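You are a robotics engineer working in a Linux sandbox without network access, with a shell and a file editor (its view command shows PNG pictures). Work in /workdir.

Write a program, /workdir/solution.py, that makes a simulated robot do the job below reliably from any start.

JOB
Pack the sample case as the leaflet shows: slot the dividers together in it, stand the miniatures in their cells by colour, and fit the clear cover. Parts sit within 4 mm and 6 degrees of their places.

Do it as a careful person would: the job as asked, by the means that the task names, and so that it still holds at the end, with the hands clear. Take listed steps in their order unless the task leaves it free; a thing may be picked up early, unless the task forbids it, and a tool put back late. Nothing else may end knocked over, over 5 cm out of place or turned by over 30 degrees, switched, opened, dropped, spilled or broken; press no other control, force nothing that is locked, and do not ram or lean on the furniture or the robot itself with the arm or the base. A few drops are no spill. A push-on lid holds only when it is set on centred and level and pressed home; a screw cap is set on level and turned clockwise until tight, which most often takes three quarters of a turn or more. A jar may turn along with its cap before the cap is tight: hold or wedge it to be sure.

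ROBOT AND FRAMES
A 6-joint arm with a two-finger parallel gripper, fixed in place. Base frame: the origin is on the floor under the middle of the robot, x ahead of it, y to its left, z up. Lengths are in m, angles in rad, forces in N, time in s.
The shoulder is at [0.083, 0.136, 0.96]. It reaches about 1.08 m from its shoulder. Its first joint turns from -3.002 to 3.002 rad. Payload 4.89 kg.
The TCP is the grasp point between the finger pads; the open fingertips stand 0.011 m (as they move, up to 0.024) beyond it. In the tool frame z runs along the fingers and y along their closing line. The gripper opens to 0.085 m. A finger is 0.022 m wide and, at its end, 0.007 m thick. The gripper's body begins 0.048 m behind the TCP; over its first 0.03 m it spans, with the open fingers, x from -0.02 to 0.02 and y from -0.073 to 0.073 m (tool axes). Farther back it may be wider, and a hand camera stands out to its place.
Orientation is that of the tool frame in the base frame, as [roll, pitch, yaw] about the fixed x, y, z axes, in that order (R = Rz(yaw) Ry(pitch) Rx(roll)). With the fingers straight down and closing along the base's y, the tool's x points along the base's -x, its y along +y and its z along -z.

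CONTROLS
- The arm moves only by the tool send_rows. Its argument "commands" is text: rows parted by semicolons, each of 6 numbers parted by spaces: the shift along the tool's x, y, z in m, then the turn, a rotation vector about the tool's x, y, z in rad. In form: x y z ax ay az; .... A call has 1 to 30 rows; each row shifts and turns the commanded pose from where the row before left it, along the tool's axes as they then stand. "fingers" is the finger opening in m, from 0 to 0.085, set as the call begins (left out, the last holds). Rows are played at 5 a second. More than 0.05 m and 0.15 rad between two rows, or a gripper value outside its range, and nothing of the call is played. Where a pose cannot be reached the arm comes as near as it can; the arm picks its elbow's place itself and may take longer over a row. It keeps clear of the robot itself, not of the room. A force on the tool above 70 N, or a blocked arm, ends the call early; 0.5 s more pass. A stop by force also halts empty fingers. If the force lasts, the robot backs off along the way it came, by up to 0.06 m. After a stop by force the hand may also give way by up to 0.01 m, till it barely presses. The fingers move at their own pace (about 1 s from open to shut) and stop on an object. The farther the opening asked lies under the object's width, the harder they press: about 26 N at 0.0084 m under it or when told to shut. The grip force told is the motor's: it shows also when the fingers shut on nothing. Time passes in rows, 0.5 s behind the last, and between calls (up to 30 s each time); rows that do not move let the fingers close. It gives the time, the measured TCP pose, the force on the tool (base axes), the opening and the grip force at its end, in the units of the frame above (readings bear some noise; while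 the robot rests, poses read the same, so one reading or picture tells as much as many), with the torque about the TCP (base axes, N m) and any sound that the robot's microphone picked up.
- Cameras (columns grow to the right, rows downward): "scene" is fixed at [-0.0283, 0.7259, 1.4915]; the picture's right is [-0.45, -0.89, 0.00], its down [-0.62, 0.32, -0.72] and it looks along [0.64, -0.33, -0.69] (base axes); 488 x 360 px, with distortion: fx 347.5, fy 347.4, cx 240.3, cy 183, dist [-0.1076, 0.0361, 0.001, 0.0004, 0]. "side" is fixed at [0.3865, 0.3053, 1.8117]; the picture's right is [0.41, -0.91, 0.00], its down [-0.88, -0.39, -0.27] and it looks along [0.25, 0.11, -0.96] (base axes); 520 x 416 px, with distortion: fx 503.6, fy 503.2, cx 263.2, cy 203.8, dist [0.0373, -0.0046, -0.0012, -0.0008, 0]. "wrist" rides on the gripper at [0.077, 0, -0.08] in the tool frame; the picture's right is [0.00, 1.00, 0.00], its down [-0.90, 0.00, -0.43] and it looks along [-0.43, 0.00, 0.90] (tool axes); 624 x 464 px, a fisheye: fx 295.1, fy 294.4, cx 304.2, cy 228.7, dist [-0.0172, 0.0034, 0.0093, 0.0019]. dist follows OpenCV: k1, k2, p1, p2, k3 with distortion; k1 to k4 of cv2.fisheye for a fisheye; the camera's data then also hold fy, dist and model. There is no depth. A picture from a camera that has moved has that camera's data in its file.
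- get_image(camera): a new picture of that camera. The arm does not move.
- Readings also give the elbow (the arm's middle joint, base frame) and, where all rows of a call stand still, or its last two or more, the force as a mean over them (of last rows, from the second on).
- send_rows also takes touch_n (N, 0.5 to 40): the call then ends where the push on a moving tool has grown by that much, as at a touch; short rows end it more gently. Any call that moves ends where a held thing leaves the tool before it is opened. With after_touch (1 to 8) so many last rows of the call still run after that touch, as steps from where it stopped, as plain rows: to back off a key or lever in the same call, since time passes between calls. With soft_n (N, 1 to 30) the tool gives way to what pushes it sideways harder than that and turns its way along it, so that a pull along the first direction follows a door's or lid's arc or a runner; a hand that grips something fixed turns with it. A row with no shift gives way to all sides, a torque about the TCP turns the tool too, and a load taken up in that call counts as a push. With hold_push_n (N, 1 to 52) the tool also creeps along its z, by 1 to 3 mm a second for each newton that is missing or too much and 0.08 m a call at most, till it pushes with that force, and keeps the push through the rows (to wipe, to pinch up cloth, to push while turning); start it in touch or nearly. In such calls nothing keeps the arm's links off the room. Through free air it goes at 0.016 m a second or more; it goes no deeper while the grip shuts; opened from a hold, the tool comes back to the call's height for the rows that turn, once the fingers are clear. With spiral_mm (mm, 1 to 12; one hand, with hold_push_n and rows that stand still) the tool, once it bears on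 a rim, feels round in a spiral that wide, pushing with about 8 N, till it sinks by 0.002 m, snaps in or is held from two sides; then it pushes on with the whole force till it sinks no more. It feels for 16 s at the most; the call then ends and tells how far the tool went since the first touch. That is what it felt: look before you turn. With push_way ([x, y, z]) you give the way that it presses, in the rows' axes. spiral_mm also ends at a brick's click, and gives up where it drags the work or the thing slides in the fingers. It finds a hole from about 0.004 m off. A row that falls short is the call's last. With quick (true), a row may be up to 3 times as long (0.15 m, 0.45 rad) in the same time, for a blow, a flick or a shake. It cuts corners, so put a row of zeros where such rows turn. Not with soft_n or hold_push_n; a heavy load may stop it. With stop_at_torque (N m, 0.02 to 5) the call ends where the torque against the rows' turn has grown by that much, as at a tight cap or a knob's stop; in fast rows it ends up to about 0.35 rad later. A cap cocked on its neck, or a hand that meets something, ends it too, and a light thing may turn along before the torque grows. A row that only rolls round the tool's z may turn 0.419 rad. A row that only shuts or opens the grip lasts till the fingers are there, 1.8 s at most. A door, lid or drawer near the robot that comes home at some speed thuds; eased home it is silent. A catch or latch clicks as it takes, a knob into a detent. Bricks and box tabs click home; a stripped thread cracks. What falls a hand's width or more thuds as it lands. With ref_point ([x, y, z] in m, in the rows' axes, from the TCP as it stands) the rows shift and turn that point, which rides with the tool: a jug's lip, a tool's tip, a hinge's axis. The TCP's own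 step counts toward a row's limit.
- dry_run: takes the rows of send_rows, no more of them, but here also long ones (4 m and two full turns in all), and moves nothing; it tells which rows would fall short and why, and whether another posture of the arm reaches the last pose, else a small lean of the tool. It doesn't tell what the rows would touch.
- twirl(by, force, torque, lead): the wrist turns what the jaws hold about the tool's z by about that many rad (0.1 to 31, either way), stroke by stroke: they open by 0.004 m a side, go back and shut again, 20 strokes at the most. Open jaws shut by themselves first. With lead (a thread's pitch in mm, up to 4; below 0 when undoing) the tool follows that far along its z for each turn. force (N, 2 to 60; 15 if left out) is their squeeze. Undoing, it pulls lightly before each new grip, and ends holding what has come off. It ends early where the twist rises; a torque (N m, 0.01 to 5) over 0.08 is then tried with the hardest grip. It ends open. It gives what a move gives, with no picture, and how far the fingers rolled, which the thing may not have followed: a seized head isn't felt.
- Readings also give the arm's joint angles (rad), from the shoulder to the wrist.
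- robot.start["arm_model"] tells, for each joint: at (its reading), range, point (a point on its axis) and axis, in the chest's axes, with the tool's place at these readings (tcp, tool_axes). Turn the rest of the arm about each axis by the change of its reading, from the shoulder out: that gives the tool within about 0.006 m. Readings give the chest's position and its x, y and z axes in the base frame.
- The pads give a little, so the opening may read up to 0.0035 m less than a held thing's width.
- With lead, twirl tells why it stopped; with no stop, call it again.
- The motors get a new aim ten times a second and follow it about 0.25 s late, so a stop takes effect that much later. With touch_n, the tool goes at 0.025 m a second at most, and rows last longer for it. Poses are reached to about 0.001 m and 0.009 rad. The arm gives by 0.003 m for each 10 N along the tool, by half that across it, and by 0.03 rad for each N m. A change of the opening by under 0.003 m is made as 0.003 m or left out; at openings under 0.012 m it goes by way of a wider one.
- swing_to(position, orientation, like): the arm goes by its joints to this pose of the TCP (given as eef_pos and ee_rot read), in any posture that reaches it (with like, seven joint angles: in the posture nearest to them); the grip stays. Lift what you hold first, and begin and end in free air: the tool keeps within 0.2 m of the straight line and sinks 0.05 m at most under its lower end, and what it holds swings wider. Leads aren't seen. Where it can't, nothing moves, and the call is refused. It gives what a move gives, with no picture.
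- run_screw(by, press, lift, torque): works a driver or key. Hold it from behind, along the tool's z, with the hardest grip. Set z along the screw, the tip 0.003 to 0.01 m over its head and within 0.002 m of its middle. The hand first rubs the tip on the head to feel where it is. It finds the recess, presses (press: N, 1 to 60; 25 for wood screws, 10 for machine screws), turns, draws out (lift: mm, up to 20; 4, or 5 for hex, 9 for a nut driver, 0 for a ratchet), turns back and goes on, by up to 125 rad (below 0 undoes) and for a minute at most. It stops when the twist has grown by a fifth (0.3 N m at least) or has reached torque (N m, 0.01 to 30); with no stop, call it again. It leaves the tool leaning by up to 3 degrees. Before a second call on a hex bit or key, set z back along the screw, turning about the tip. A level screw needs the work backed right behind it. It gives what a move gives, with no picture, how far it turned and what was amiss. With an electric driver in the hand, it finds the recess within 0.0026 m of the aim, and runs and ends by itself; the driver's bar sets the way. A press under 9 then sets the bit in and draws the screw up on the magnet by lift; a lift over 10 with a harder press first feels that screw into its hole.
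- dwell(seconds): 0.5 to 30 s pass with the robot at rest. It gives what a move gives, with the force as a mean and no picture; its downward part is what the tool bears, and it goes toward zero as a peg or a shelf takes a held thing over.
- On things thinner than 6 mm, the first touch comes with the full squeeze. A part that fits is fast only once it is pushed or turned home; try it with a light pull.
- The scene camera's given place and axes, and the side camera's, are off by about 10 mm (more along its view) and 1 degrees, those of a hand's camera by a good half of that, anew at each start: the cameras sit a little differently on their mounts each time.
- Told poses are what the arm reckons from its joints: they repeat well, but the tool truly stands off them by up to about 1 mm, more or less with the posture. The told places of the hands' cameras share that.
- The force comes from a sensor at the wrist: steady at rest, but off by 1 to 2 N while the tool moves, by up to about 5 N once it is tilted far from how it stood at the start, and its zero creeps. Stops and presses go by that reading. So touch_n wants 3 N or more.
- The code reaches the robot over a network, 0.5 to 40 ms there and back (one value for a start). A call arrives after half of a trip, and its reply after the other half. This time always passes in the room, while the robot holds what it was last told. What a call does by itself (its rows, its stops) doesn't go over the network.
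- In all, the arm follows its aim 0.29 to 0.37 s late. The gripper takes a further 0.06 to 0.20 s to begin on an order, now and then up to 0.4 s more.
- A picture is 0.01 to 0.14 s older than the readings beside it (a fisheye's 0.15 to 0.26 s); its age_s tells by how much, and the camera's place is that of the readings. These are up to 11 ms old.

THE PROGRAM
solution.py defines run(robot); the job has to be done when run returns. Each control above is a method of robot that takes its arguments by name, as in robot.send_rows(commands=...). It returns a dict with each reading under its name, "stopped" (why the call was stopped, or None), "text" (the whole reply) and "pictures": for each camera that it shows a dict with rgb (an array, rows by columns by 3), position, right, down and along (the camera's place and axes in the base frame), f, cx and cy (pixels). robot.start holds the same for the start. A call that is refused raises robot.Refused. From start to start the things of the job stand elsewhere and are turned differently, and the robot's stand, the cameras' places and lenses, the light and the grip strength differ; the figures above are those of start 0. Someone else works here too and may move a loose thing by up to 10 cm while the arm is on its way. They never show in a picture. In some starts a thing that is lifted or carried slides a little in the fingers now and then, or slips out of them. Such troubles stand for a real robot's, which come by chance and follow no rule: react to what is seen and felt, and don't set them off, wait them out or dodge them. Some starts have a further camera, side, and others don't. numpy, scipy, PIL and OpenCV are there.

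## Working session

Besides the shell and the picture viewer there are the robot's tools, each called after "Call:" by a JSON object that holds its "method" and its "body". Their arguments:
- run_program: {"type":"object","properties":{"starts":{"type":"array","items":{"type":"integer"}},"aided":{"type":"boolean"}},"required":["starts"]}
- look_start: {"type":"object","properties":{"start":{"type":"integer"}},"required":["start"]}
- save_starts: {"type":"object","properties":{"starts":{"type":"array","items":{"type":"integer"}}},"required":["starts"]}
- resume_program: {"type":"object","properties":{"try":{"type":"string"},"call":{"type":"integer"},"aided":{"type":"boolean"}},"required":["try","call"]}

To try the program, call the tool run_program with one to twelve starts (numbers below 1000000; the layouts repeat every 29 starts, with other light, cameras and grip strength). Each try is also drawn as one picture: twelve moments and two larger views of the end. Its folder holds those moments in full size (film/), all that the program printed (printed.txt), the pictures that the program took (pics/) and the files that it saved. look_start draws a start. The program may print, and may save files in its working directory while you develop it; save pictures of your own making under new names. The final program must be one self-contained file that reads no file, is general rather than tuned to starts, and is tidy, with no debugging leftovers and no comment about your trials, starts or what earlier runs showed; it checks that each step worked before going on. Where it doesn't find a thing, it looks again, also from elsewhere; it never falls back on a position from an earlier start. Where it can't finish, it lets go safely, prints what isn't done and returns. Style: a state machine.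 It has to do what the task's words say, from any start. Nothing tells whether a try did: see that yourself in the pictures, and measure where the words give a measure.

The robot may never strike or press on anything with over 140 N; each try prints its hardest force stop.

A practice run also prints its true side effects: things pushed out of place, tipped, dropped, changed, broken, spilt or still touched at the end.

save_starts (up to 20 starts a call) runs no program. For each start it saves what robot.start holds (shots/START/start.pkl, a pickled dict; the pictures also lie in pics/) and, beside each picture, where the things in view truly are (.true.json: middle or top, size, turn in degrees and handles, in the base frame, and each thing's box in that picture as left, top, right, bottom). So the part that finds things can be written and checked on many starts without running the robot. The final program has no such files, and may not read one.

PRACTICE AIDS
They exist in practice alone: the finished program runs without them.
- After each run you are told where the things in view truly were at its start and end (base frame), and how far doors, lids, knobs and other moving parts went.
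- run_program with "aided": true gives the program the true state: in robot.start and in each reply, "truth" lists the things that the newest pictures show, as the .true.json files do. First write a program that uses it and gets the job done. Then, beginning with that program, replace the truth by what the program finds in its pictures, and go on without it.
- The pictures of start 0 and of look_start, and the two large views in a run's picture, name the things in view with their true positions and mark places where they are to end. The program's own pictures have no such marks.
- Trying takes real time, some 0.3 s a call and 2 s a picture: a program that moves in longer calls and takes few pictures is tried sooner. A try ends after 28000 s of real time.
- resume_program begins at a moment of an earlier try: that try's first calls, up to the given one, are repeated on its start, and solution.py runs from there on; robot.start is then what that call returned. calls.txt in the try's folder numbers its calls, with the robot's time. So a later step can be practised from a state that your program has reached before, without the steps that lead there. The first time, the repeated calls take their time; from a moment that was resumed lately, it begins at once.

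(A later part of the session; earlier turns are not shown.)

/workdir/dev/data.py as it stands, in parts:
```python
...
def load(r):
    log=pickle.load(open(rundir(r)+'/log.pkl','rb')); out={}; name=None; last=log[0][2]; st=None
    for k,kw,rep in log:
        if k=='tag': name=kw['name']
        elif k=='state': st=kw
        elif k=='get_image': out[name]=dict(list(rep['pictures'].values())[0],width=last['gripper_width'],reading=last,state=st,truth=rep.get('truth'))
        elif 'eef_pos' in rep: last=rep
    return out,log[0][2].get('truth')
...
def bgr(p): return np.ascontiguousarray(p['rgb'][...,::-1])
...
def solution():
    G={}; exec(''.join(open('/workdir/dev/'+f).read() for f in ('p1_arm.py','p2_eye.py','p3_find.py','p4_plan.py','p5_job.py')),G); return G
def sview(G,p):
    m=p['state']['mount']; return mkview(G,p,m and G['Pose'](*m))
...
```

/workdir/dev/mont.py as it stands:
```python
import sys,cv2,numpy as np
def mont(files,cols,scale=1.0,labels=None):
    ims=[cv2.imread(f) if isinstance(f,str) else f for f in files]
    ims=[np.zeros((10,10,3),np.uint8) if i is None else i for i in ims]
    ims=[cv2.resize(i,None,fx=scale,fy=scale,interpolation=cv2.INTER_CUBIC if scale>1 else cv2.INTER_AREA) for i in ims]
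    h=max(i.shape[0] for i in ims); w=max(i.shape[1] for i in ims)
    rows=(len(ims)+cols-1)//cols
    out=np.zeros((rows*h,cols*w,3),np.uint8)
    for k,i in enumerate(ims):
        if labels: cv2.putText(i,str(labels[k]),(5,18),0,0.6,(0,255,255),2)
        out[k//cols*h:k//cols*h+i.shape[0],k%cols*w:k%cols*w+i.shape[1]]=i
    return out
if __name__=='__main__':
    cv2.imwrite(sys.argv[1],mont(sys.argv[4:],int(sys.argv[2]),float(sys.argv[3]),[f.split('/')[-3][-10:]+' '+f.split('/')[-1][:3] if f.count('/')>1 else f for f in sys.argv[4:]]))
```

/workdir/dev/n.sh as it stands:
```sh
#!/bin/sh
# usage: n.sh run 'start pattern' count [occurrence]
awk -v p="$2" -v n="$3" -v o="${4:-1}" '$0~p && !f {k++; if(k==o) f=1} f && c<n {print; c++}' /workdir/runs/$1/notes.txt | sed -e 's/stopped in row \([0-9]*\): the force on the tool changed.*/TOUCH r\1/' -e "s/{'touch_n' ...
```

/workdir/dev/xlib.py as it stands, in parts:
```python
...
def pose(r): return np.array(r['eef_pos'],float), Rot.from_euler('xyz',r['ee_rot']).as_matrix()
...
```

Call:
{"method": "run_program", "body": {"starts": [22,15,2,6], "aided": true}}

```text
start 22: the program ran to its end; ended at 584 s after 346 calls; force stops 0; side effects: none; picture: runs/010_start22/film.png
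truly, at the start (base frame, m): sample case middle [0.577, 0.393, 0.767], turned -137.0 degrees; long divider middle [0.795, 0.309, 0.768], turned -45.0 degrees; long divider middle [0.82, 0.325, 0.768], turned -45.0 degrees; short divider middle [0.735, 0.24, 0.768], turned -45.0 degrees; short divider middle [0.757, 0.262, 0.768], turned -45.0 degrees; short divider middle [0.778, 0.283, 0.768], turned -45.0 degrees; red miniature middle [0.34, 0.639, 0.789], turned -49.0 degrees; red miniature middle [0.187, 0.681, 0.789], turned -131.0 degrees; red miniature middle [0.429, 0.525, 0.789], turned -48.0 degrees; blue miniature middle [0.217, 0.598, 0.789], turned 14.0 degrees; blue miniature middle [0.317, 0.438, 0.789], turned -21.0 degrees; blue miniature middle [0.364, 0.574, 0.789], turned 150.0 degrees; green miniature middle [0.381, 0.71, 0.789], turned -130.0 degrees; green miniature middle [0.496, 0.632, 0.789], turned -150.0 degrees; green miniature middle [0.412, 0.355, 0.789], turned 160.0 degrees; white miniature middle [0.421, 0.832, 0.789], turned -164.0 degrees
truly, at the end (base frame, m): sample case middle [0.578, 0.39, 0.767], turned -137.0 degrees; long divider middle [0.563, 0.406, 0.77], turned 43.0 degrees; long divider middle [0.593, 0.374, 0.77], turned 43.0 degrees; short divider middle [0.578, 0.39, 0.77], turned -47.0 degrees; short divider middle [0.61, 0.42, 0.77], turned 133.0 degrees; short divider middle [0.546, 0.361, 0.77], turned -47.0 degrees; red miniature middle [0.628, 0.436, 0.797], turned -87.0 degrees; red miniature middle [0.658, 0.403, 0.797], turned 178.0 degrees; red miniature middle [0.597, 0.468, 0.797], turned -75.0 degrees; blue miniature middle [0.625, 0.374, 0.797], turned -34.0 degrees; blue miniature middle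 [0.595, 0.406, 0.797], turned -51.0 degrees; blue miniature middle [0.565, 0.439, 0.797], turned 115.0 degrees; green miniature middle [0.593, 0.344, 0.797], turned -163.0 degrees; green miniature middle [0.563, 0.375, 0.797], turned -178.0 degrees; green miniature middle [0.533, 0.408, 0.797], turned 143.0 degrees; white miniature middle [0.559, 0.312, 0.797], turned 157.0 degrees
The case is packed and covered.
calls 346 pics 70 real 369 repeats {'carry2': 2, 'slot_in2': 2, 'carry3': 2, 'carry4': 2, 'choose16': 2, 'approach17': 2, 'take17': 2, 'carry17': 2, 'choose17': 2}

start 15: the program ran to its end; ended at 708 s after 403 calls; force stops 0; side effects: none; picture: runs/010_start15/film.png
truly, at the start (base frame, m): sample case middle [0.648, 0.486, 0.767], turned -44.0 degrees; long divider middle [0.905, 0.41, 0.768], turned -45.0 degrees; long divider middle [0.926, 0.431, 0.768], turned -45.0 degrees; short divider middle [0.841, 0.346, 0.768], turned -45.0 degrees; short divider middle [0.863, 0.368, 0.768], turned -45.0 degrees; short divider middle [0.884, 0.389, 0.768], turned -45.0 degrees; red miniature middle [0.447, 0.859, 0.789], turned 71.0 degrees; red miniature middle [0.352, 0.738, 0.789], turned 44.0 degrees; red miniature middle [0.493, 0.568, 0.789], turned 93.0 degrees; blue miniature middle [0.22, 0.723, 0.789], turned -120.0 degrees; blue miniature middle [0.316, 0.662, 0.789], turned 180.0 degrees; blue miniature middle [0.53, 0.781, 0.789], turned -31.0 degrees; green miniature middle [0.264, 0.793, 0.789], turned -147.0 degrees; green miniature middle [0.632, 0.691, 0.789], turned 95.0 degrees; green miniature middle [0.535, 0.705, 0.789], turned -130.0 degrees; white miniature middle [0.479, 0.952, 0.789], turned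 132.0 degrees
truly, at the end (base frame, m): sample case middle [0.651, 0.485, 0.767], turned -44.0 degrees; long divider middle [0.636, 0.469, 0.77], turned -44.0 degrees; long divider middle [0.665, 0.501, 0.77], turned -44.0 degrees; short divider middle [0.651, 0.485, 0.77], turned 47.0 degrees; short divider middle [0.618, 0.516, 0.77], turned 46.0 degrees; short divider middle [0.683, 0.454, 0.77], turned 47.0 degrees; red miniature middle [0.633, 0.563, 0.797], turned 37.0 degrees; red miniature middle [0.604, 0.532, 0.797], turned 7.0 degrees; red miniature middle [0.573, 0.499, 0.797], turned 72.0 degrees; blue miniature middle [0.666, 0.533, 0.797], turned -166.0 degrees; blue miniature middle [0.636, 0.501, 0.797], turned 142.0 degrees; blue miniature middle [0.605, 0.469, 0.797], turned -58.0 degrees; green miniature middle [0.697, 0.502, 0.797], turned 93.0 degrees; green miniature middle [0.636, 0.439, 0.797], turned 76.0 degrees; green miniature middle [0.666, 0.469, 0.797], turned -115.0 degrees; white miniature middle [0.73, 0.472, 0.797], turned 97.0 degrees
The case is packed and covered.
calls 403 pics 85 real 437 repeats {'carry2': 2, 'carry4': 2, 'choose7': 2, 'approach12': 8, 'take12': 8, 'carry12': 4, 'stand_in12': 3, 'check_miniature12': 2, 'choose12': 3, 'survey16': 2, 'take_stock16': 2, 'choose16': 3}

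start 2: the program ran to its end; ended at 400 s after 226 calls; force stops 0; side effects: none; picture: runs/010_start2/film.png
truly, at the start (base frame, m): sample case middle [0.611, 0.4, 0.767], turned -69.0 degrees; long divider middle [0.868, 0.305, 0.768], turned -45.0 degrees; long divider middle [0.891, 0.326, 0.768], turned -45.0 degrees; short divider middle [0.806, 0.241, 0.768], turned -45.0 degrees; short divider middle [0.827, 0.262, 0.768], turned -45.0 degrees; short divider middle [0.848, 0.283, 0.768], turned -45.0 degrees; red miniature middle [0.394, 0.634, 0.789], turned -21.0 degrees; red miniature middle [0.279, 0.593, 0.789], turned 111.0 degrees; red miniature middle [0.491, 0.54, 0.789], turned -93.0 degrees; blue miniature middle [0.238, 0.648, 0.789], turned -97.0 degrees; blue miniature middle [0.326, 0.446, 0.789], turned -9.0 degrees; blue miniature middle [0.521, 0.73, 0.789], turned -153.0 degrees; green miniature middle [0.363, 0.706, 0.789], turned 154.0 degrees; green miniature middle [0.544, 0.597, 0.789], turned -50.0 degrees; green miniature middle [0.448, 0.478, 0.789], turned -15.0 degrees; white miniature middle [0.438, 0.825, 0.789], turned 29.0 degrees
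truly, at the end (base frame, m): sample case middle [0.612, 0.4, 0.767], turned -69.0 degrees; long divider middle [0.591, 0.392, 0.77], turned 111.0 degrees; long divider middle [0.632, 0.408, 0.77], turned 111.0 degrees; short divider middle [0.612, 0.4, 0.77], turned 21.0 degrees; short divider middle [0.596, 0.441, 0.77], turned 21.0 degrees; short divider middle [0.627, 0.36, 0.77], turned 21.0 degrees; red miniature middle [0.549, 0.448, 0.797], turned -48.0 degrees; red miniature middle [0.59, 0.462, 0.797], turned 77.0 degrees; red miniature middle [0.436, 0.57, 0.758], turned -117.0 degrees; blue miniature middle [0.238, 0.648, 0.789], turned -97.0 degrees; blue miniature middle [0.326, 0.446, 0.789], turned -9.0 degrees; blue miniature middle [0.521, 0.73, 0.789], turned -153.0 degrees; green miniature middle [0.363, 0.706, 0.789], turned 154.0 degrees; green miniature middle [0.544, 0.597, 0.789], turned -50.0 degrees; green miniature middle [0.448, 0.478, 0.789], turned -15.0 degrees; white miniature middle [0.438, 0.825, 0.789], turned 29.0 degrees
Cannot finish: too many tries to find everything
Not in place: red miniature, blue miniature, blue miniature, blue miniature, green miniature, green miniature, green miniature, white miniature, white miniature, white miniature, cover
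calls 226 pics 51 real 272 repeats {'carry4': 3, 'slot_in4': 2, 'approach5': 2, 'take5': 2, 'carry5': 2, 'choose5': 2, 'survey7': 6, 'take_stock7': 5, 'choose7': 5}

start 6: the program ran to its end; ended at 522 s after 314 calls; force stops 0; side effects: none; picture: runs/010_start6/film.png
truly, at the start (base frame, m): sample case middle [0.673, 0.43, 0.767], turned 128.0 degrees; long divider middle [0.87, 0.304, 0.768], turned -45.0 degrees; long divider middle [0.891, 0.325, 0.768], turned -45.0 degrees; short divider middle [0.806, 0.24, 0.768], turned -45.0 degrees; short divider middle [0.827, 0.262, 0.768], turned -45.0 degrees; short divider middle [0.849, 0.283, 0.768], turned -45.0 degrees; red miniature middle [0.385, 0.638, 0.789], turned 55.0 degrees; red miniature middle [0.274, 0.661, 0.789], turned -14.0 degrees; red miniature middle [0.494, 0.553, 0.789], turned -57.0 degrees; blue miniature middle [0.235, 0.55, 0.789], turned -52.0 degrees; blue miniature middle [0.289, 0.494, 0.789], turned 129.0 degrees; blue miniature middle [0.571, 0.756, 0.789], turned 60.0 degrees; green miniature middle [0.31, 0.756, 0.789], turned 137.0 degrees; green miniature middle [0.607, 0.575, 0.789], turned -125.0 degrees; green miniature middle [0.386, 0.462, 0.789], turned -95.0 degrees; white miniature middle [0.502, 0.714, 0.789], turned 61.0 degrees
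truly, at the end (base frame, m): sample case middle [0.673, 0.431, 0.767], turned 129.0 degrees; long divider middle [0.655, 0.417, 0.77], turned -51.0 degrees; long divider middle [0.69, 0.445, 0.77], turned -51.0 degrees; short divider middle [0.7, 0.398, 0.77], turned 39.0 degrees; short divider middle [0.672, 0.431, 0.77], turned 39.0 degrees; short divider middle [0.645, 0.465, 0.77], turned 39.0 degrees; red miniature middle [0.631, 0.483, 0.797], turned 17.0 degrees; red miniature middle [0.666, 0.511, 0.797], turned -61.0 degrees; red miniature middle [0.598, 0.456, 0.797], turned -84.0 degrees; blue miniature middle [0.694, 0.477, 0.797], turned -99.0 degrees; blue miniature middle [0.66, 0.448, 0.797], turned 89.0 degrees; blue miniature middle [0.625, 0.42, 0.797], turned 29.0 degrees; green miniature middle [0.721, 0.443, 0.797], turned 90.0 degrees; green miniature middle [0.652, 0.387, 0.797], turned -147.0 degrees; green miniature middle [0.687, 0.413, 0.797], turned -125.0 degrees; white miniature middle [0.75, 0.409, 0.797], turned 28.0 degrees
The case is packed and covered.
calls 314 pics 59 real 327 repeats {}
```

View /workdir/runs/010_start6/film.png

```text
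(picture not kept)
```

```bash
cd /workdir; dev/n.sh 010_start6 "STATE approach 17" 30; echo; dev/n.sh 010_start22 "STATE approach 17" 48; ls runs/010_start6 runs/010_start6/film
```

```text
STATE approach 17 cover
 #298 t493 11 {'fingers': 0.034} [706.2 155.3 889.9] F [-0.19 0.48 0.53] w34.3 
 PIC 57
 fit cover 0.95 725 [ 0.9 0.1 0. 0. 0. 13.1] sp [0.05 0.06]
 minis [] 0
STATE take 17 cover
 #300 t495 2 [703.9 155.9 874.9] F [0.4 0.2 1.2] w34.3 
 #301 t497 8 t5.0 [703.9 155.9 839.5] F [-0.2 0.2 0.7] w34.3 
 #302 t498 1 {'fingers': 0.0} [703.8 156. 839.6] F [-0.49 0.24 1.05] w16.1 
 #303 t500 3 [704.7 156.2 859.6] F [ 0. 0.4 -2.2] w16.1 
STATE carry 17 cover
 #304 t504 19 [671. 430.9 960.2] F [ 0.19 0.59 -2.36] w16.1 
 PIC 58
 fit case 0.79 135 [-0.6 0.9 0. 0. 0. -0.5] sp [0.29 0.12]
 fit cover 0.84 749 [ 0. 0.6 0.1 -2.8 -4.7 11.7] sp [0.07 0.06]
STATE fit_cover 17 cover
 #306 t505 1 [671.2 430.9 960.3] F [ 0.3 0.3 -2.2] w16.1 
 #307 t509 15 t5.0 [671.3 431.2 886.7] F [ 0. 0.7 -1.2] w16.1 
 #308 t510 5 t5.0 [671.1 431.4 883.8] F [-0.1 0.5 -1.5] w16.1 TOUCH r5
 ease_down -> 0.6 mm
 #309 t512 8 {'hold_push_n': 20.0} [671.3 431.3 883.7] F [-3.4 -0.13 15.3 ] w16.1 
 #310 t513 1 [671.4 431.4 883.7] F [-3.1 0.2 16.3] w16.1 
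 #311 t515 1 {'fingers': 0.034} [671.3 431.4 883.8] F [-0.11 0.51 0.73] w34.3 
 #312 t517 5 [671.4 431.4 925. ] F [-0.32 0.13 0.14] w34.3 
STATE check_cover 17 cover
 PIC 59
 fit cover 0.69 743 [-0.3 0.1 1.1 5.3 -0.1 -1.7] sp [0.12 0.07]
STATE choose 17 cover
 #314 t522 22 [ 376.4 318.8 1079.2] F [0.06 0.5 0.14] w34.3 

STATE approach 17 cover
 #310 t515 17 {'fingers': 0.034} [642.6 151.4 889.3] F [-0.39 0.09 0.26] w34.5 
 PIC 63
 fit cover 0.85 763 [0.9 0.4 0. 0. 0. 5.7] sp [0.05 0.06]
 minis [] 0
STATE take 17 cover
 #312 t516 2 [641.8 151.3 874.2] F [-0.2 0. 0.4] w34.5 
 #313 t518 7 t5.0 [641.7 151.2 838.9] F [-0.1 -0.1 0.6] w34.5 
 #314 t520 1 {'fingers': 0.0} [641.6 151.2 838.9] F [-0.24 -0.33 0.92] w16.1 
 #315 t521 3 [641.1 151.4 859.2] F [ 0.2 0. -3.3] w16.1 
STATE carry 17 cover
 #316 t526 20 [578.6 389.8 959.1] F [-0.11 -0.09 -2.77] w16.1 
 PIC 64
 fit case 0.66 90 [ 0. 0.2 0. 0. 0. -0.3] sp [10. 0.14]
 fit case 0.45 152 [ 6.5 2.5 0. 0. 0. -37.5] sp [0.7 0.14]
STATE put_back 17 cover
 #318 t530 19 [641.2 150.8 869.7] F [ 0.74 -0.34 -2.61] w16.1 
 #319 t531 1 [641.2 150.9 869.6] F [ 0.3 -0.5 -1.5] w16.1 
 #320 t533 6 t6.0 [642.2 151.3 841.8] F [ 0.4 -0.1 -2.4] w16.1 
 #321 t534 5 t6.0 [642.2 151.1 841.9] F [-0.3 -0.3 -2.2] w16.1 TOUCH r4
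 ease_down -> 3.0 mm
 #322 t536 1 {'fingers': 0.034} [642.3 151.2 841.8] F [ 0.09 -0.37 -0.33] w34.5 
 #323 t537 5 [641.9 151.3 892.1] F [-0.25 0.04 -0.26] w34.5 
STATE survey 17 cover
 #324 t542 15 {'fingers': 0.085} [ 711.1 205.8 1082.7] F [-0.43 -0.42 -0.02] w85.1 
 PIC 65
 #326 t545 12 {'fingers': 0.085} [ 578.8 442.8 1083.9] F [-0.43 -0.42 0.21] w85.1 
 PIC 66
 #328 t548 12 {'fingers': 0.085} [ 366.8 611.9 1082. ] F [-0.63 -0.13 0.22] w85.1 
 PIC 67
STATE take_stock 17 cover
 fit case 0.86 230 [-0.2 0.7 0. 0. 0. 1.2] sp [0.16 0.17]
 fit cover 0.88 950 [-0.6 -0.8 0. 0. 0. 2. ] sp [0.13 0.12]
 minis [('b', (-7.9, 0.2)), ('b', (22.7, -32.8)), ('r', (26.9, 30.7))] 13
STATE choose 17 cover
STATE approach 17 cover
 #330 t557 21 {'fingers': 0.034} [642.3 150.2 890.1] F [-0.31 0.36 0.04] w34.5 
 PIC 68
 fit cover 0.88 759 [ 0.9 0.4 0. 0. 0. -1.5] sp [0.06 0.06]
 minis [('w', (-10.6, 12.8))] 1
STATE take 17 cover
 #332 t558 2 [641.4 150.3 874.8] F [ 0.1 -0.3 0.1] w34.5 
 #333 t561 8 t5.0 [641.3 150.3 839.8] F [-0.4 -0.2 0.6] w34.5 
 #334 t562 1 {'fingers': 0.0} [641.2 150.2 840. ] F [ 0.09 -0.23 0.88] w16.1 
 #335 t563 3 [640.9 150.3 859.4] F [ 0.1 0. -2.3] w16.1 
STATE carry 17 cover
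 #336 t568 20 [579.4 389.4 960.9] F [-0.05 -0.32 -2.56] w16.1 
 PIC 69
runs/010_start6:
calls.txt
film
film.png
log.pkl
notes.txt
pics
printed.txt
solution.py

runs/010_start6/film:
00_0s.png
01_28s.png
02_53s.png
03_81s.png
04_109s.png
05_137s.png
06_174s.png
07_220s.png
08_278s.png
09_349s.png
10_439s.png
11_522s.png
```

```bash
cd /workdir/dev; python3 -c "
from data import *
P,_=load('010_start6'); Q,_=load('010_start22')
cv2.imwrite('../tmp/a.png',mont([bgr(P['58']),bgr(P['59']),bgr(Q['64']),bgr(P['6']),bgr(P['7']),bgr(Q['66'])],3,1.0))"; python3 -c "
import json;d=json.load(open('/workdir/shots/6/pics/000_scene.true.json'));print(str(d)[:900])"
```

```text
{'time_s': 0.0, 'things': [{'name': 'sample case', 'centre': [0.673, 0.43, 0.767], 'size': [0.195, 0.151, 0.054], 'yaw': 128.0, 'tilt': 0, 'foot_top_z': [0.74, 0.794], 'box': [228, 175, 307, 244]}, {'name': 'long divider', 'centre': [0.87, 0.304, 0.768], 'size': [0.179, 0.003, 0.044], 'yaw': -45.0, 'tilt': 0, 'foot_top_z': [0.746, 0.79], 'box': [310, 221, 367, 275]}, {'name': 'long divider', 'centre': [0.891, 0.325, 0.768], 'size': [0.179, 0.003, 0.044], 'yaw': -45.0, 'tilt': 0, 'foot_top_z': [0.746, 0.79], 'box': [318, 216, 375, 269]}, {'name': 'short divider', 'centre': [0.806, 0.24, 0.768], 'size': [0.127, 0.003, 0.044], 'yaw': -45.0, 'tilt': 0, 'foot_top_z': [0.746, 0.79], 'box': [294, 241, 334, 286]}, {'name': 'short divider', 'centre': [0.827, 0.262, 0.768], 'size': [0.127, 0.003, 0.044], 'yaw': -45.0, 'tilt': 0, 'foot_top_z': [0.746, 0.79], 'box': [302, 236, 342, 280]}, {'name': '
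```

View /workdir/tmp/a.png

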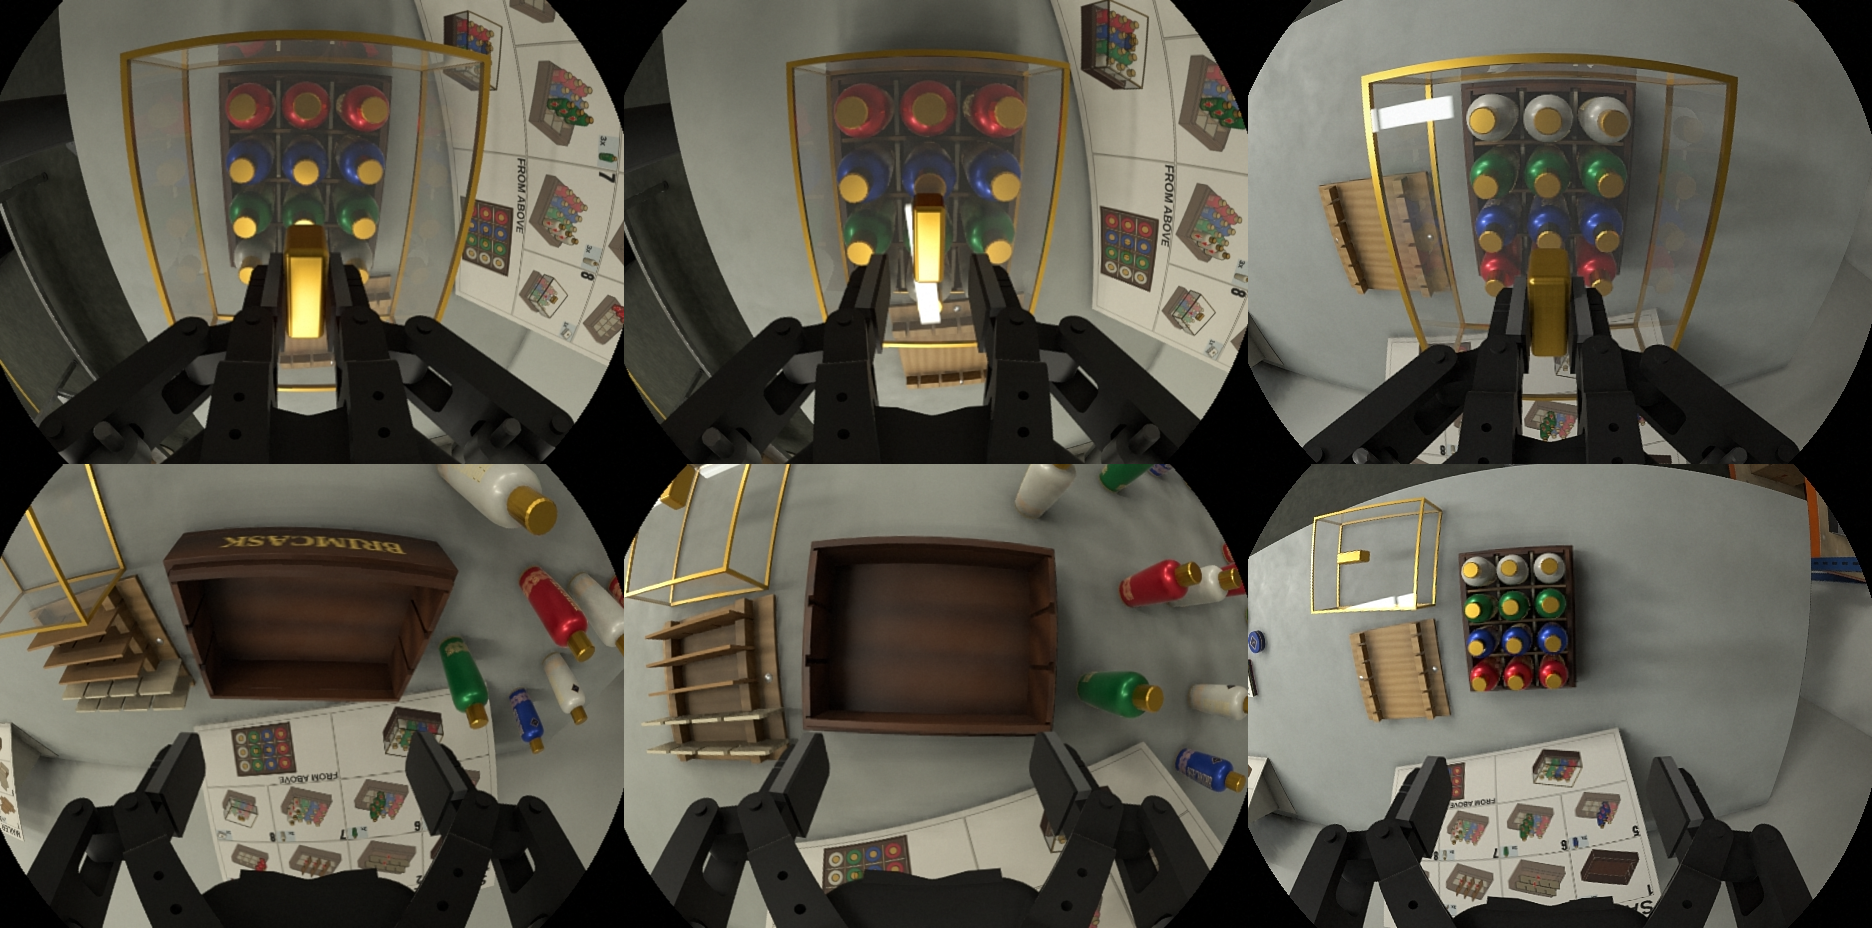

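```bash
cd /workdir; dev/n.sh 010_start15 "STATE approach 12" 105 | grep -v "fit case\|PIC\|fingers': 0.031" | cut -c1-110; echo; dev/n.sh 010_start2 "STATE take 7" 12;  dev/n.sh 010_start2 "STATE take 5" 30 | grep -v "fit case\|PIC"
```

```text
STATE approach 12 green
 minis [('g', (-0.6, 0.2))] 1
STATE take 12 green
 #241 t414 2 [535.3 703.6 881. ] F [-0.1 -0.8 -0.1] w30.7 
 #242 t416 7 t5.0 [535.2 703.9 846. ] F [ 0.4 -0.3 0.2] w30.7 
 #243 t417 1 {'fingers': 0.0} [535.2 703.9 846.1] F [ 0.28 -0.21 0.38] w18.8 
 #244 t418 3 [535.2 703.8 866.5] F [-0.1 -0.6 -1.1] w18.8 
STATE carry 12 green
 #245 t421 13 [666.7 470.2 966.5] F [ 0.42 -0.8 -0.58] w18.8 
STATE stand_in 12 green
 #247 t422 1 [666.6 470.3 966.5] F [ 0. -0.5 -0.5] w18.8 
 #248 t427 22 t6.0 [666.9 470.5 856.5] F [ 0.4 -0.6 -0.9] w18.8 
 #249 t429 5 t6.0 [666.9 470.5 854.1] F [ 0.2 -0.6 0.8] w18.8 TOUCH r5
 ease_down -> 0.0 mm
 #251 t432 5 [666.8 470.6 904.2] F [ 0.21 -0.6 -0.2 ] w30.7 
STATE check_miniature 12 green
 minis [] 0
STATE choose 12 green
STATE approach 12 green
 minis [('g', (-0.1, -0.7))] 1
STATE take 12 green
 #255 t437 2 [264.5 792.7 881.1] F [ 0.2 -0.3 -0.4] w30.7 
 #256 t439 7 t5.0 [264.1 792.7 846. ] F [0.1 0. 0.1] w30.7 
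 #257 t440 1 {'fingers': 0.0} [264.1 792.6 846. ] F [ 0.25 -0.09 0.11] w18.8 
 #258 t442 3 [264.2 792.7 866.5] F [ 0.3 -0.2 -1.4] w18.8 
STATE carry 12 green
 #259 t446 19 [666.8 468.7 965.2] F [ 0.5 -0.66 -0.72] w18.8 
STATE stand_in 12 green
 #261 t447 1 [666.7 469.6 966.1] F [ 0.2 -0.9 -0.6] w18.8 
 #262 t449 22 t6.0 [666.6 470. 951.5] F [-0.4 -0.6 0.3] w18.8 TOUCH r5
 ease_down -> 97.5 mm
STATE carry 12 green
 #263 t451 6 [667.9 470.1 965.8] F [ 0.08 -0.3 -0.94] w18.8 
STATE put_back 12 green
 #265 t455 18 [262.9 790.4 878.7] F [ 0.49 0.19 -1.28] w18.8 
 #266 t456 1 [264.9 791.9 878.6] F [ 0. -0.5 -0.9] w18.8 
 #267 t458 6 t6.0 [265. 792.3 848.7] F [-0.1 0. -0.5] w18.8 
 #268 t460 5 t6.0 [264.9 792. 846.1] F [ 0.3 -0.3 0.2] w18.8 TOUCH r5
 ease_down -> 0.1 mm
 #270 t462 5 [265. 792.1 896. ] F [ 0.05 -0.24 -0.21] w30.7 
STATE survey 12 green
 #271 t468 21 {'fingers': 0.085} [ 768.9 382.6 1083. ] F [ 0.41 -0.67 0.67] w85.3 
 #273 t471 13 {'fingers': 0.085} [ 564.2 629.4 1083.7] F [ 0.17 -0.22 0.49] w85.3 
 #275 t474 13 {'fingers': 0.085} [ 279.4 775.5 1083.1] F [-0.57 -0.13 -0.01] w85.3 
STATE take_stock 12 green
 fit cover 0.70 664 [ -0.3 -0.4 0. 0. 0. -13.7] sp [0.15 0.14]
 minis [('r', (75.9, -60.5)), ('r', (46.3, -92.4)), ('r', (15.7, -125.6))] 11
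STATE choose 12 green
STATE approach 12 green
 minis [('g', (5.3, -6.2)), ('b', (-28.2, 25.2)), ('g', (-27.8, -40.9))] 7
STATE take 12 green
 #279 t486 11 [671.2 469.3 881.4] F [0. 0.4 0.1] w31.6 
 #280 t488 8 t5.0 [671.2 469.2 848.9] F [0.1 0.1 0.3] w31.6 TOUCH r8
 #281 t489 2 [671.1 468.5 896.1] F [ 0.2 0.2 -0.1] w31.6 
STATE approach 12 green
 minis [('g', (0.5, 5.9)), ('g', (-32.6, -28.9)), ('b', (-34.4, 37.6))] 8
STATE take 12 green
 #284 t493 5 [671.9 474.1 880.9] F [ 0.3 -0.3 0.1] w31.6 
 #285 t495 7 t5.0 [671.9 474.1 847.7] F [-0.1 -0.4 0.6] w31.6 TOUCH r7
 #286 t496 2 [670.5 473.8 895.8] F [ 0.2 0.1 -0.3] w31.6 
STATE approach 12 green
 minis [('g', (0.5, -2.8)), ('b', (-33.4, 29.6)), ('g', (-32.8, -38.0))] 8
STATE take 12 green
 #289 t500 7 [671.9 471.4 881.1] F [ 0.3 -0.4 -0.1] w31.6 
 #290 t503 7 t5.0 [672.3 471.3 848.8] F [-0.1 -0.2 0.6] w31.6 TOUCH r7
 #291 t504 2 [671.5 471.3 896.5] F [ 0.1 -0.2 -0.3] w31.6 
STATE approach 12 green
 minis [('g', (-1.6, 3.5)), ('g', (-34.6, -30.3)), ('b', (-36.2, 34.8))] 7
STATE take 12 green
 #294 t508 7 [670.5 475.4 881.5] F [-0.1 0. 0.2] w31.6 
 #295 t510 8 t5.0 [670.6 475.5 848.5] F [-0.2 0. 0.8] w31.6 TOUCH r8
 #296 t511 2 [670.2 475.3 895.9] F [ 0.2 0. -0.5] w31.6 
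STATE approach 12 green
 minis [('g', (1.6, -3.8)), ('b', (-32.8, 28.6)), ('g', (-31.6, -38.9))] 8
STATE take 12 green
 #299 t515 7 [671.8 470.9 881.6] F [ 0.4 -0.7 -0.1] w31.6 
 #300 t518 8 t5.0 [671.8 471.3 848.9] F [ 0.3 -0.2 0.8] w31.6 TOUCH r8

STATE take 5 red
 #149 t251 2 [489.5 539.2 880.9] F [0.3 0.1 0.9] w30.7 
 #150 t253 7 t5.0 [489.8 539.2 845.3] F [ 0.4 -0.2 0.6] w30.7 
 #151 t254 1 {'fingers': 0.0} [489.7 539.2 845.3] F [0.46 0.05 0.83] w18.9 
 #152 t255 3 [489.7 538.9 865.4] F [ 0.3 0.1 -0.6] w18.9 
STATE carry 5 red
 #153 t257 10 [502. 519.7 965.7] F [0.2 0. 0.6] w0.0 stopped in row 5: the held thing left the tool; the commanded pose is 
STATE recover 5 red
STATE survey 5 red
 #154 t261 14 {'fingers': 0.085} [ 734.4 240.9 1082.6] F [ 0.45 -0.07 0.47] w85.1 
 #156 t264 12 {'fingers': 0.085} [ 587.7 484.5 1083.5] F [0.35 0. 0.34] w85.1 
 #158 t267 12 {'fingers': 0.085} [ 357.5 651.4 1083.7] F [ 0.46 -0.24 0.21] w85.1 
STATE take_stock 5 red
 fit cover 0.68 834 [0.3 0.3 0. 0. 0. 8.9] sp [0.16 0.16]
 minis [('g', (-35.9, 116.2)), ('g', (-133.5, -1.3)), ('w', (-188.2, 51.2))] 12
STATE choose 5 red
STATE approach 5 red
 #160 t273 10 {'fingers': 0.031} [396.7 633.6 895.9] F [ 0.67 0.35 -0.06] w31.2 
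 minis [('r', (-2.9, -0.4)), ('g', (-32.9, 73.2)), ('w', (-3.8, -103.9))] 5
STATE take 5 red
 #162 t274 2 [394. 633. 881.] F [0.1 0. 0.7] w31.2 
 #163 t277 8 t5.0 [394.1 633.3 845.9] F [ 0.5 -0.3 0.3] w31.2 
 #164 t278 1 {'fingers': 0.0} [394. 633.3 846. ] F [ 0.38 -0.17 0.55] w18.9 
 #165 t279 3 [394. 632.8 865.9] F [ 0.4 0.3 -0.7] w18.9 
STATE carry 5 red
```

```bash
cd /workdir/dev; grep -n -A12 "STATE check_miniature 12" ../runs/010_start15/notes.txt | grep PIC | head -2;  grep -A22 "STATE survey 12" ../runs/010_start15/notes.txt | grep PIC | tr '\n' ' '; grep -A8 "STATE survey 5" ../runs/010_start2/notes.txt | grep PIC| tr '\n' ' '
```

```text
433-  PIC 49
439-  PIC 50
  PIC 53   PIC 54   PIC 55   PIC 56   PIC 57   PIC 24   PIC 25   PIC 26 
```

```bash
cd /workdir/dev; python3 -c "
from data import *
P,_=load('010_start15'); Q,_=load('010_start2')
c=lambda p,x=104,y=60:np.ascontiguousarray(bgr(p)[y:y+300,x:x+400])
cv2.imwrite('../tmp/a.png',mont([c(P['49']),c(P['56']),c(P['57']),c(Q['25'],200,0),c(Q['26'])],3,1.5))"
```

```text
(no output)
```

View /workdir/tmp/a.png

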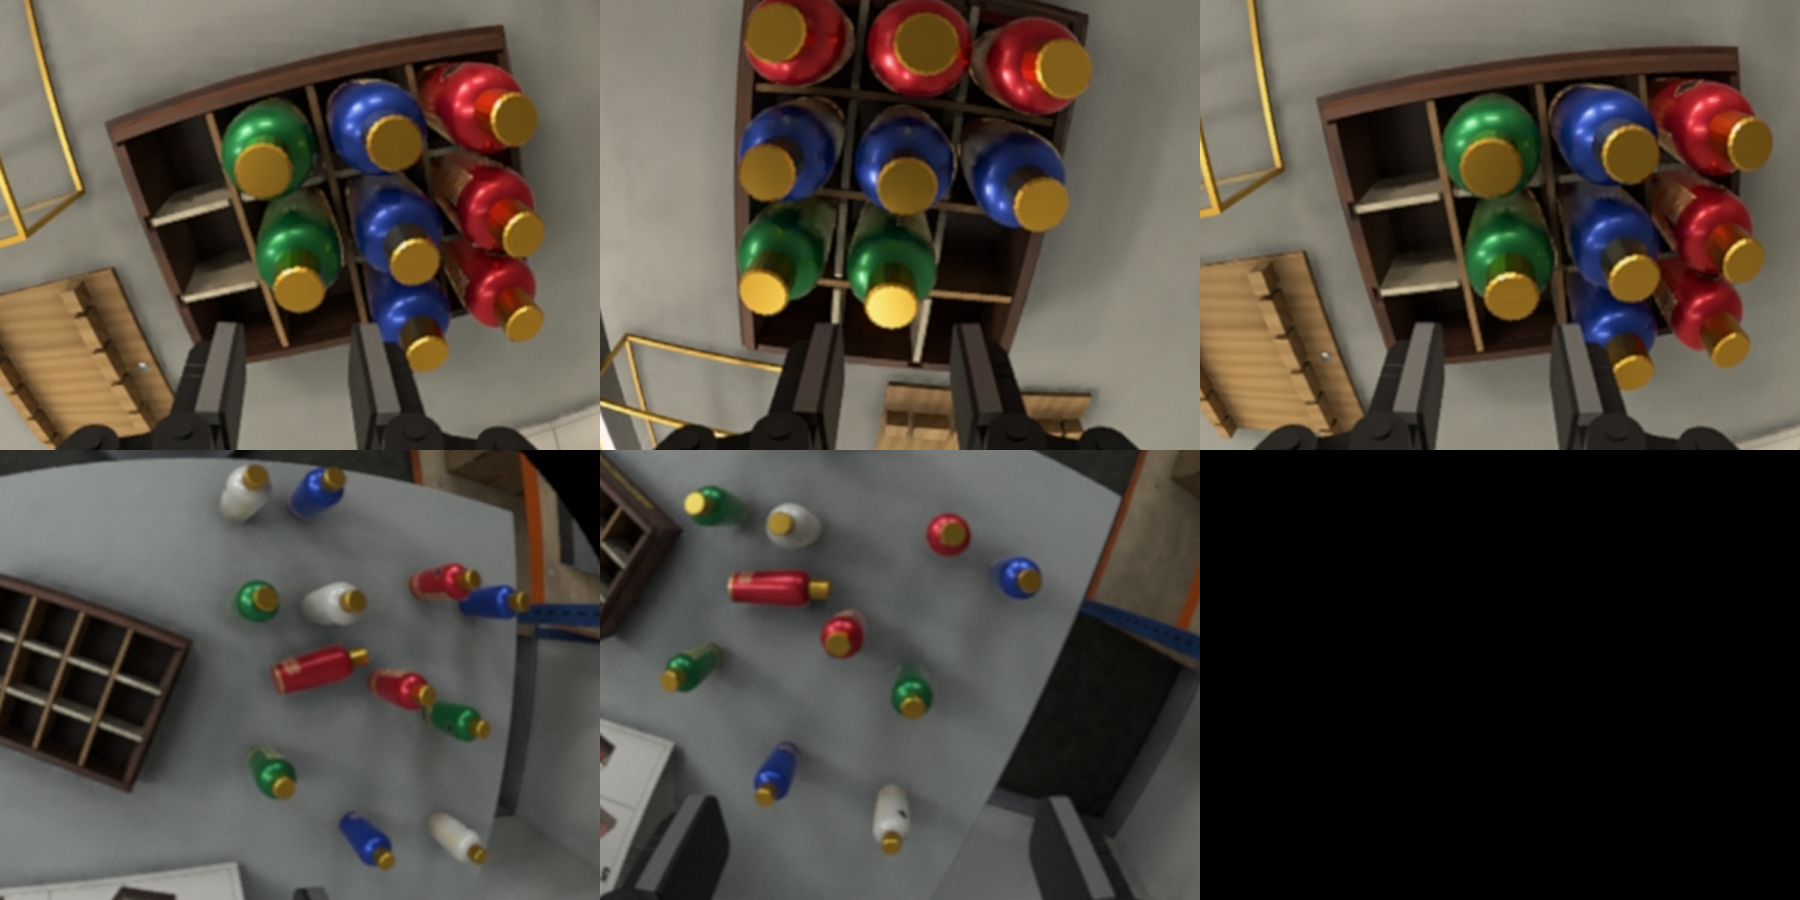

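```bash
cd /workdir/dev; cat > t10.py <<'E'
import sys,glob,time
from data import *
G=solution(); Pose=G['Pose']
exec(sys.argv[1],G)
for r in sorted(glob.glob('/workdir/runs/'+sys.argv[2])):
    P,t=load(r); errs=[]; out=[]
    for k,p in P.items():
        st=p['state']
        if st['name'] not in('approach','check_miniature') or not p['truth'] or st['kind'] not in G['COLOURS']: continue
        v=sview(G,p); B=[o for o in p['truth'] if 'miniature' in o['name'] and o['tilt']<10]
        if not B: continue
        o=min(B,key=lambda o:np.linalg.norm(np.array(o['centre'])-v.hand([0,0,0.06])))
        c=np.array(o['centre'])
        if np.linalg.norm(c-[0,0,-0.049]-v.hand([0,0,0.06]))>0.05: continue
        c[2]=st['table']+(0.008 if c[2]>0.793 else 0)
        f=G['find_miniatures']([v],c,0.025)
        if not f: out.append(k+'MISS'); continue
        e=(f[0].pose.p-c)@v.hand.R*1e3; errs.append(e[:2])
        if f[0].kind!=o['name'].split()[0] or np.hypot(*e[:2])>2.2: out.append('%s%s(%.1f %.1f)'%(k,f[0].kind,*e[:2]))
    if errs: print(r[-11:],len(errs),np.mean(errs,0),np.std(errs,0),out)
E
python3 t10.py "0" '010*'; python3 t10.py "for c in COLOURS: LOOKS[c]=[Look([lathe((9,97.6))],'yellow',0.03)]" '010*'
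```

```text
010_start15 29 [ 0.44 -0.34] [0.5  0.34] ['49MISS']
/010_start2 5 [ 0.43 -0.12] [0.53 0.39] []
010_start22 22 [ 1.16 -0.35] [0.54 0.28] []
/010_start6 22 [0.86 0.87] [0.36 0.31] []
010_start15 30 [ 0.53 -0.35] [0.48 0.41] []
/010_start2 5 [ 0.85 -0.4 ] [0.38 0.42] []
010_start22 22 [ 1.2  -0.39] [0.39 0.37] ['53green(1.7 -1.4)']
/010_start6 22 [1.16 0.67] [0.42 0.42] []
```

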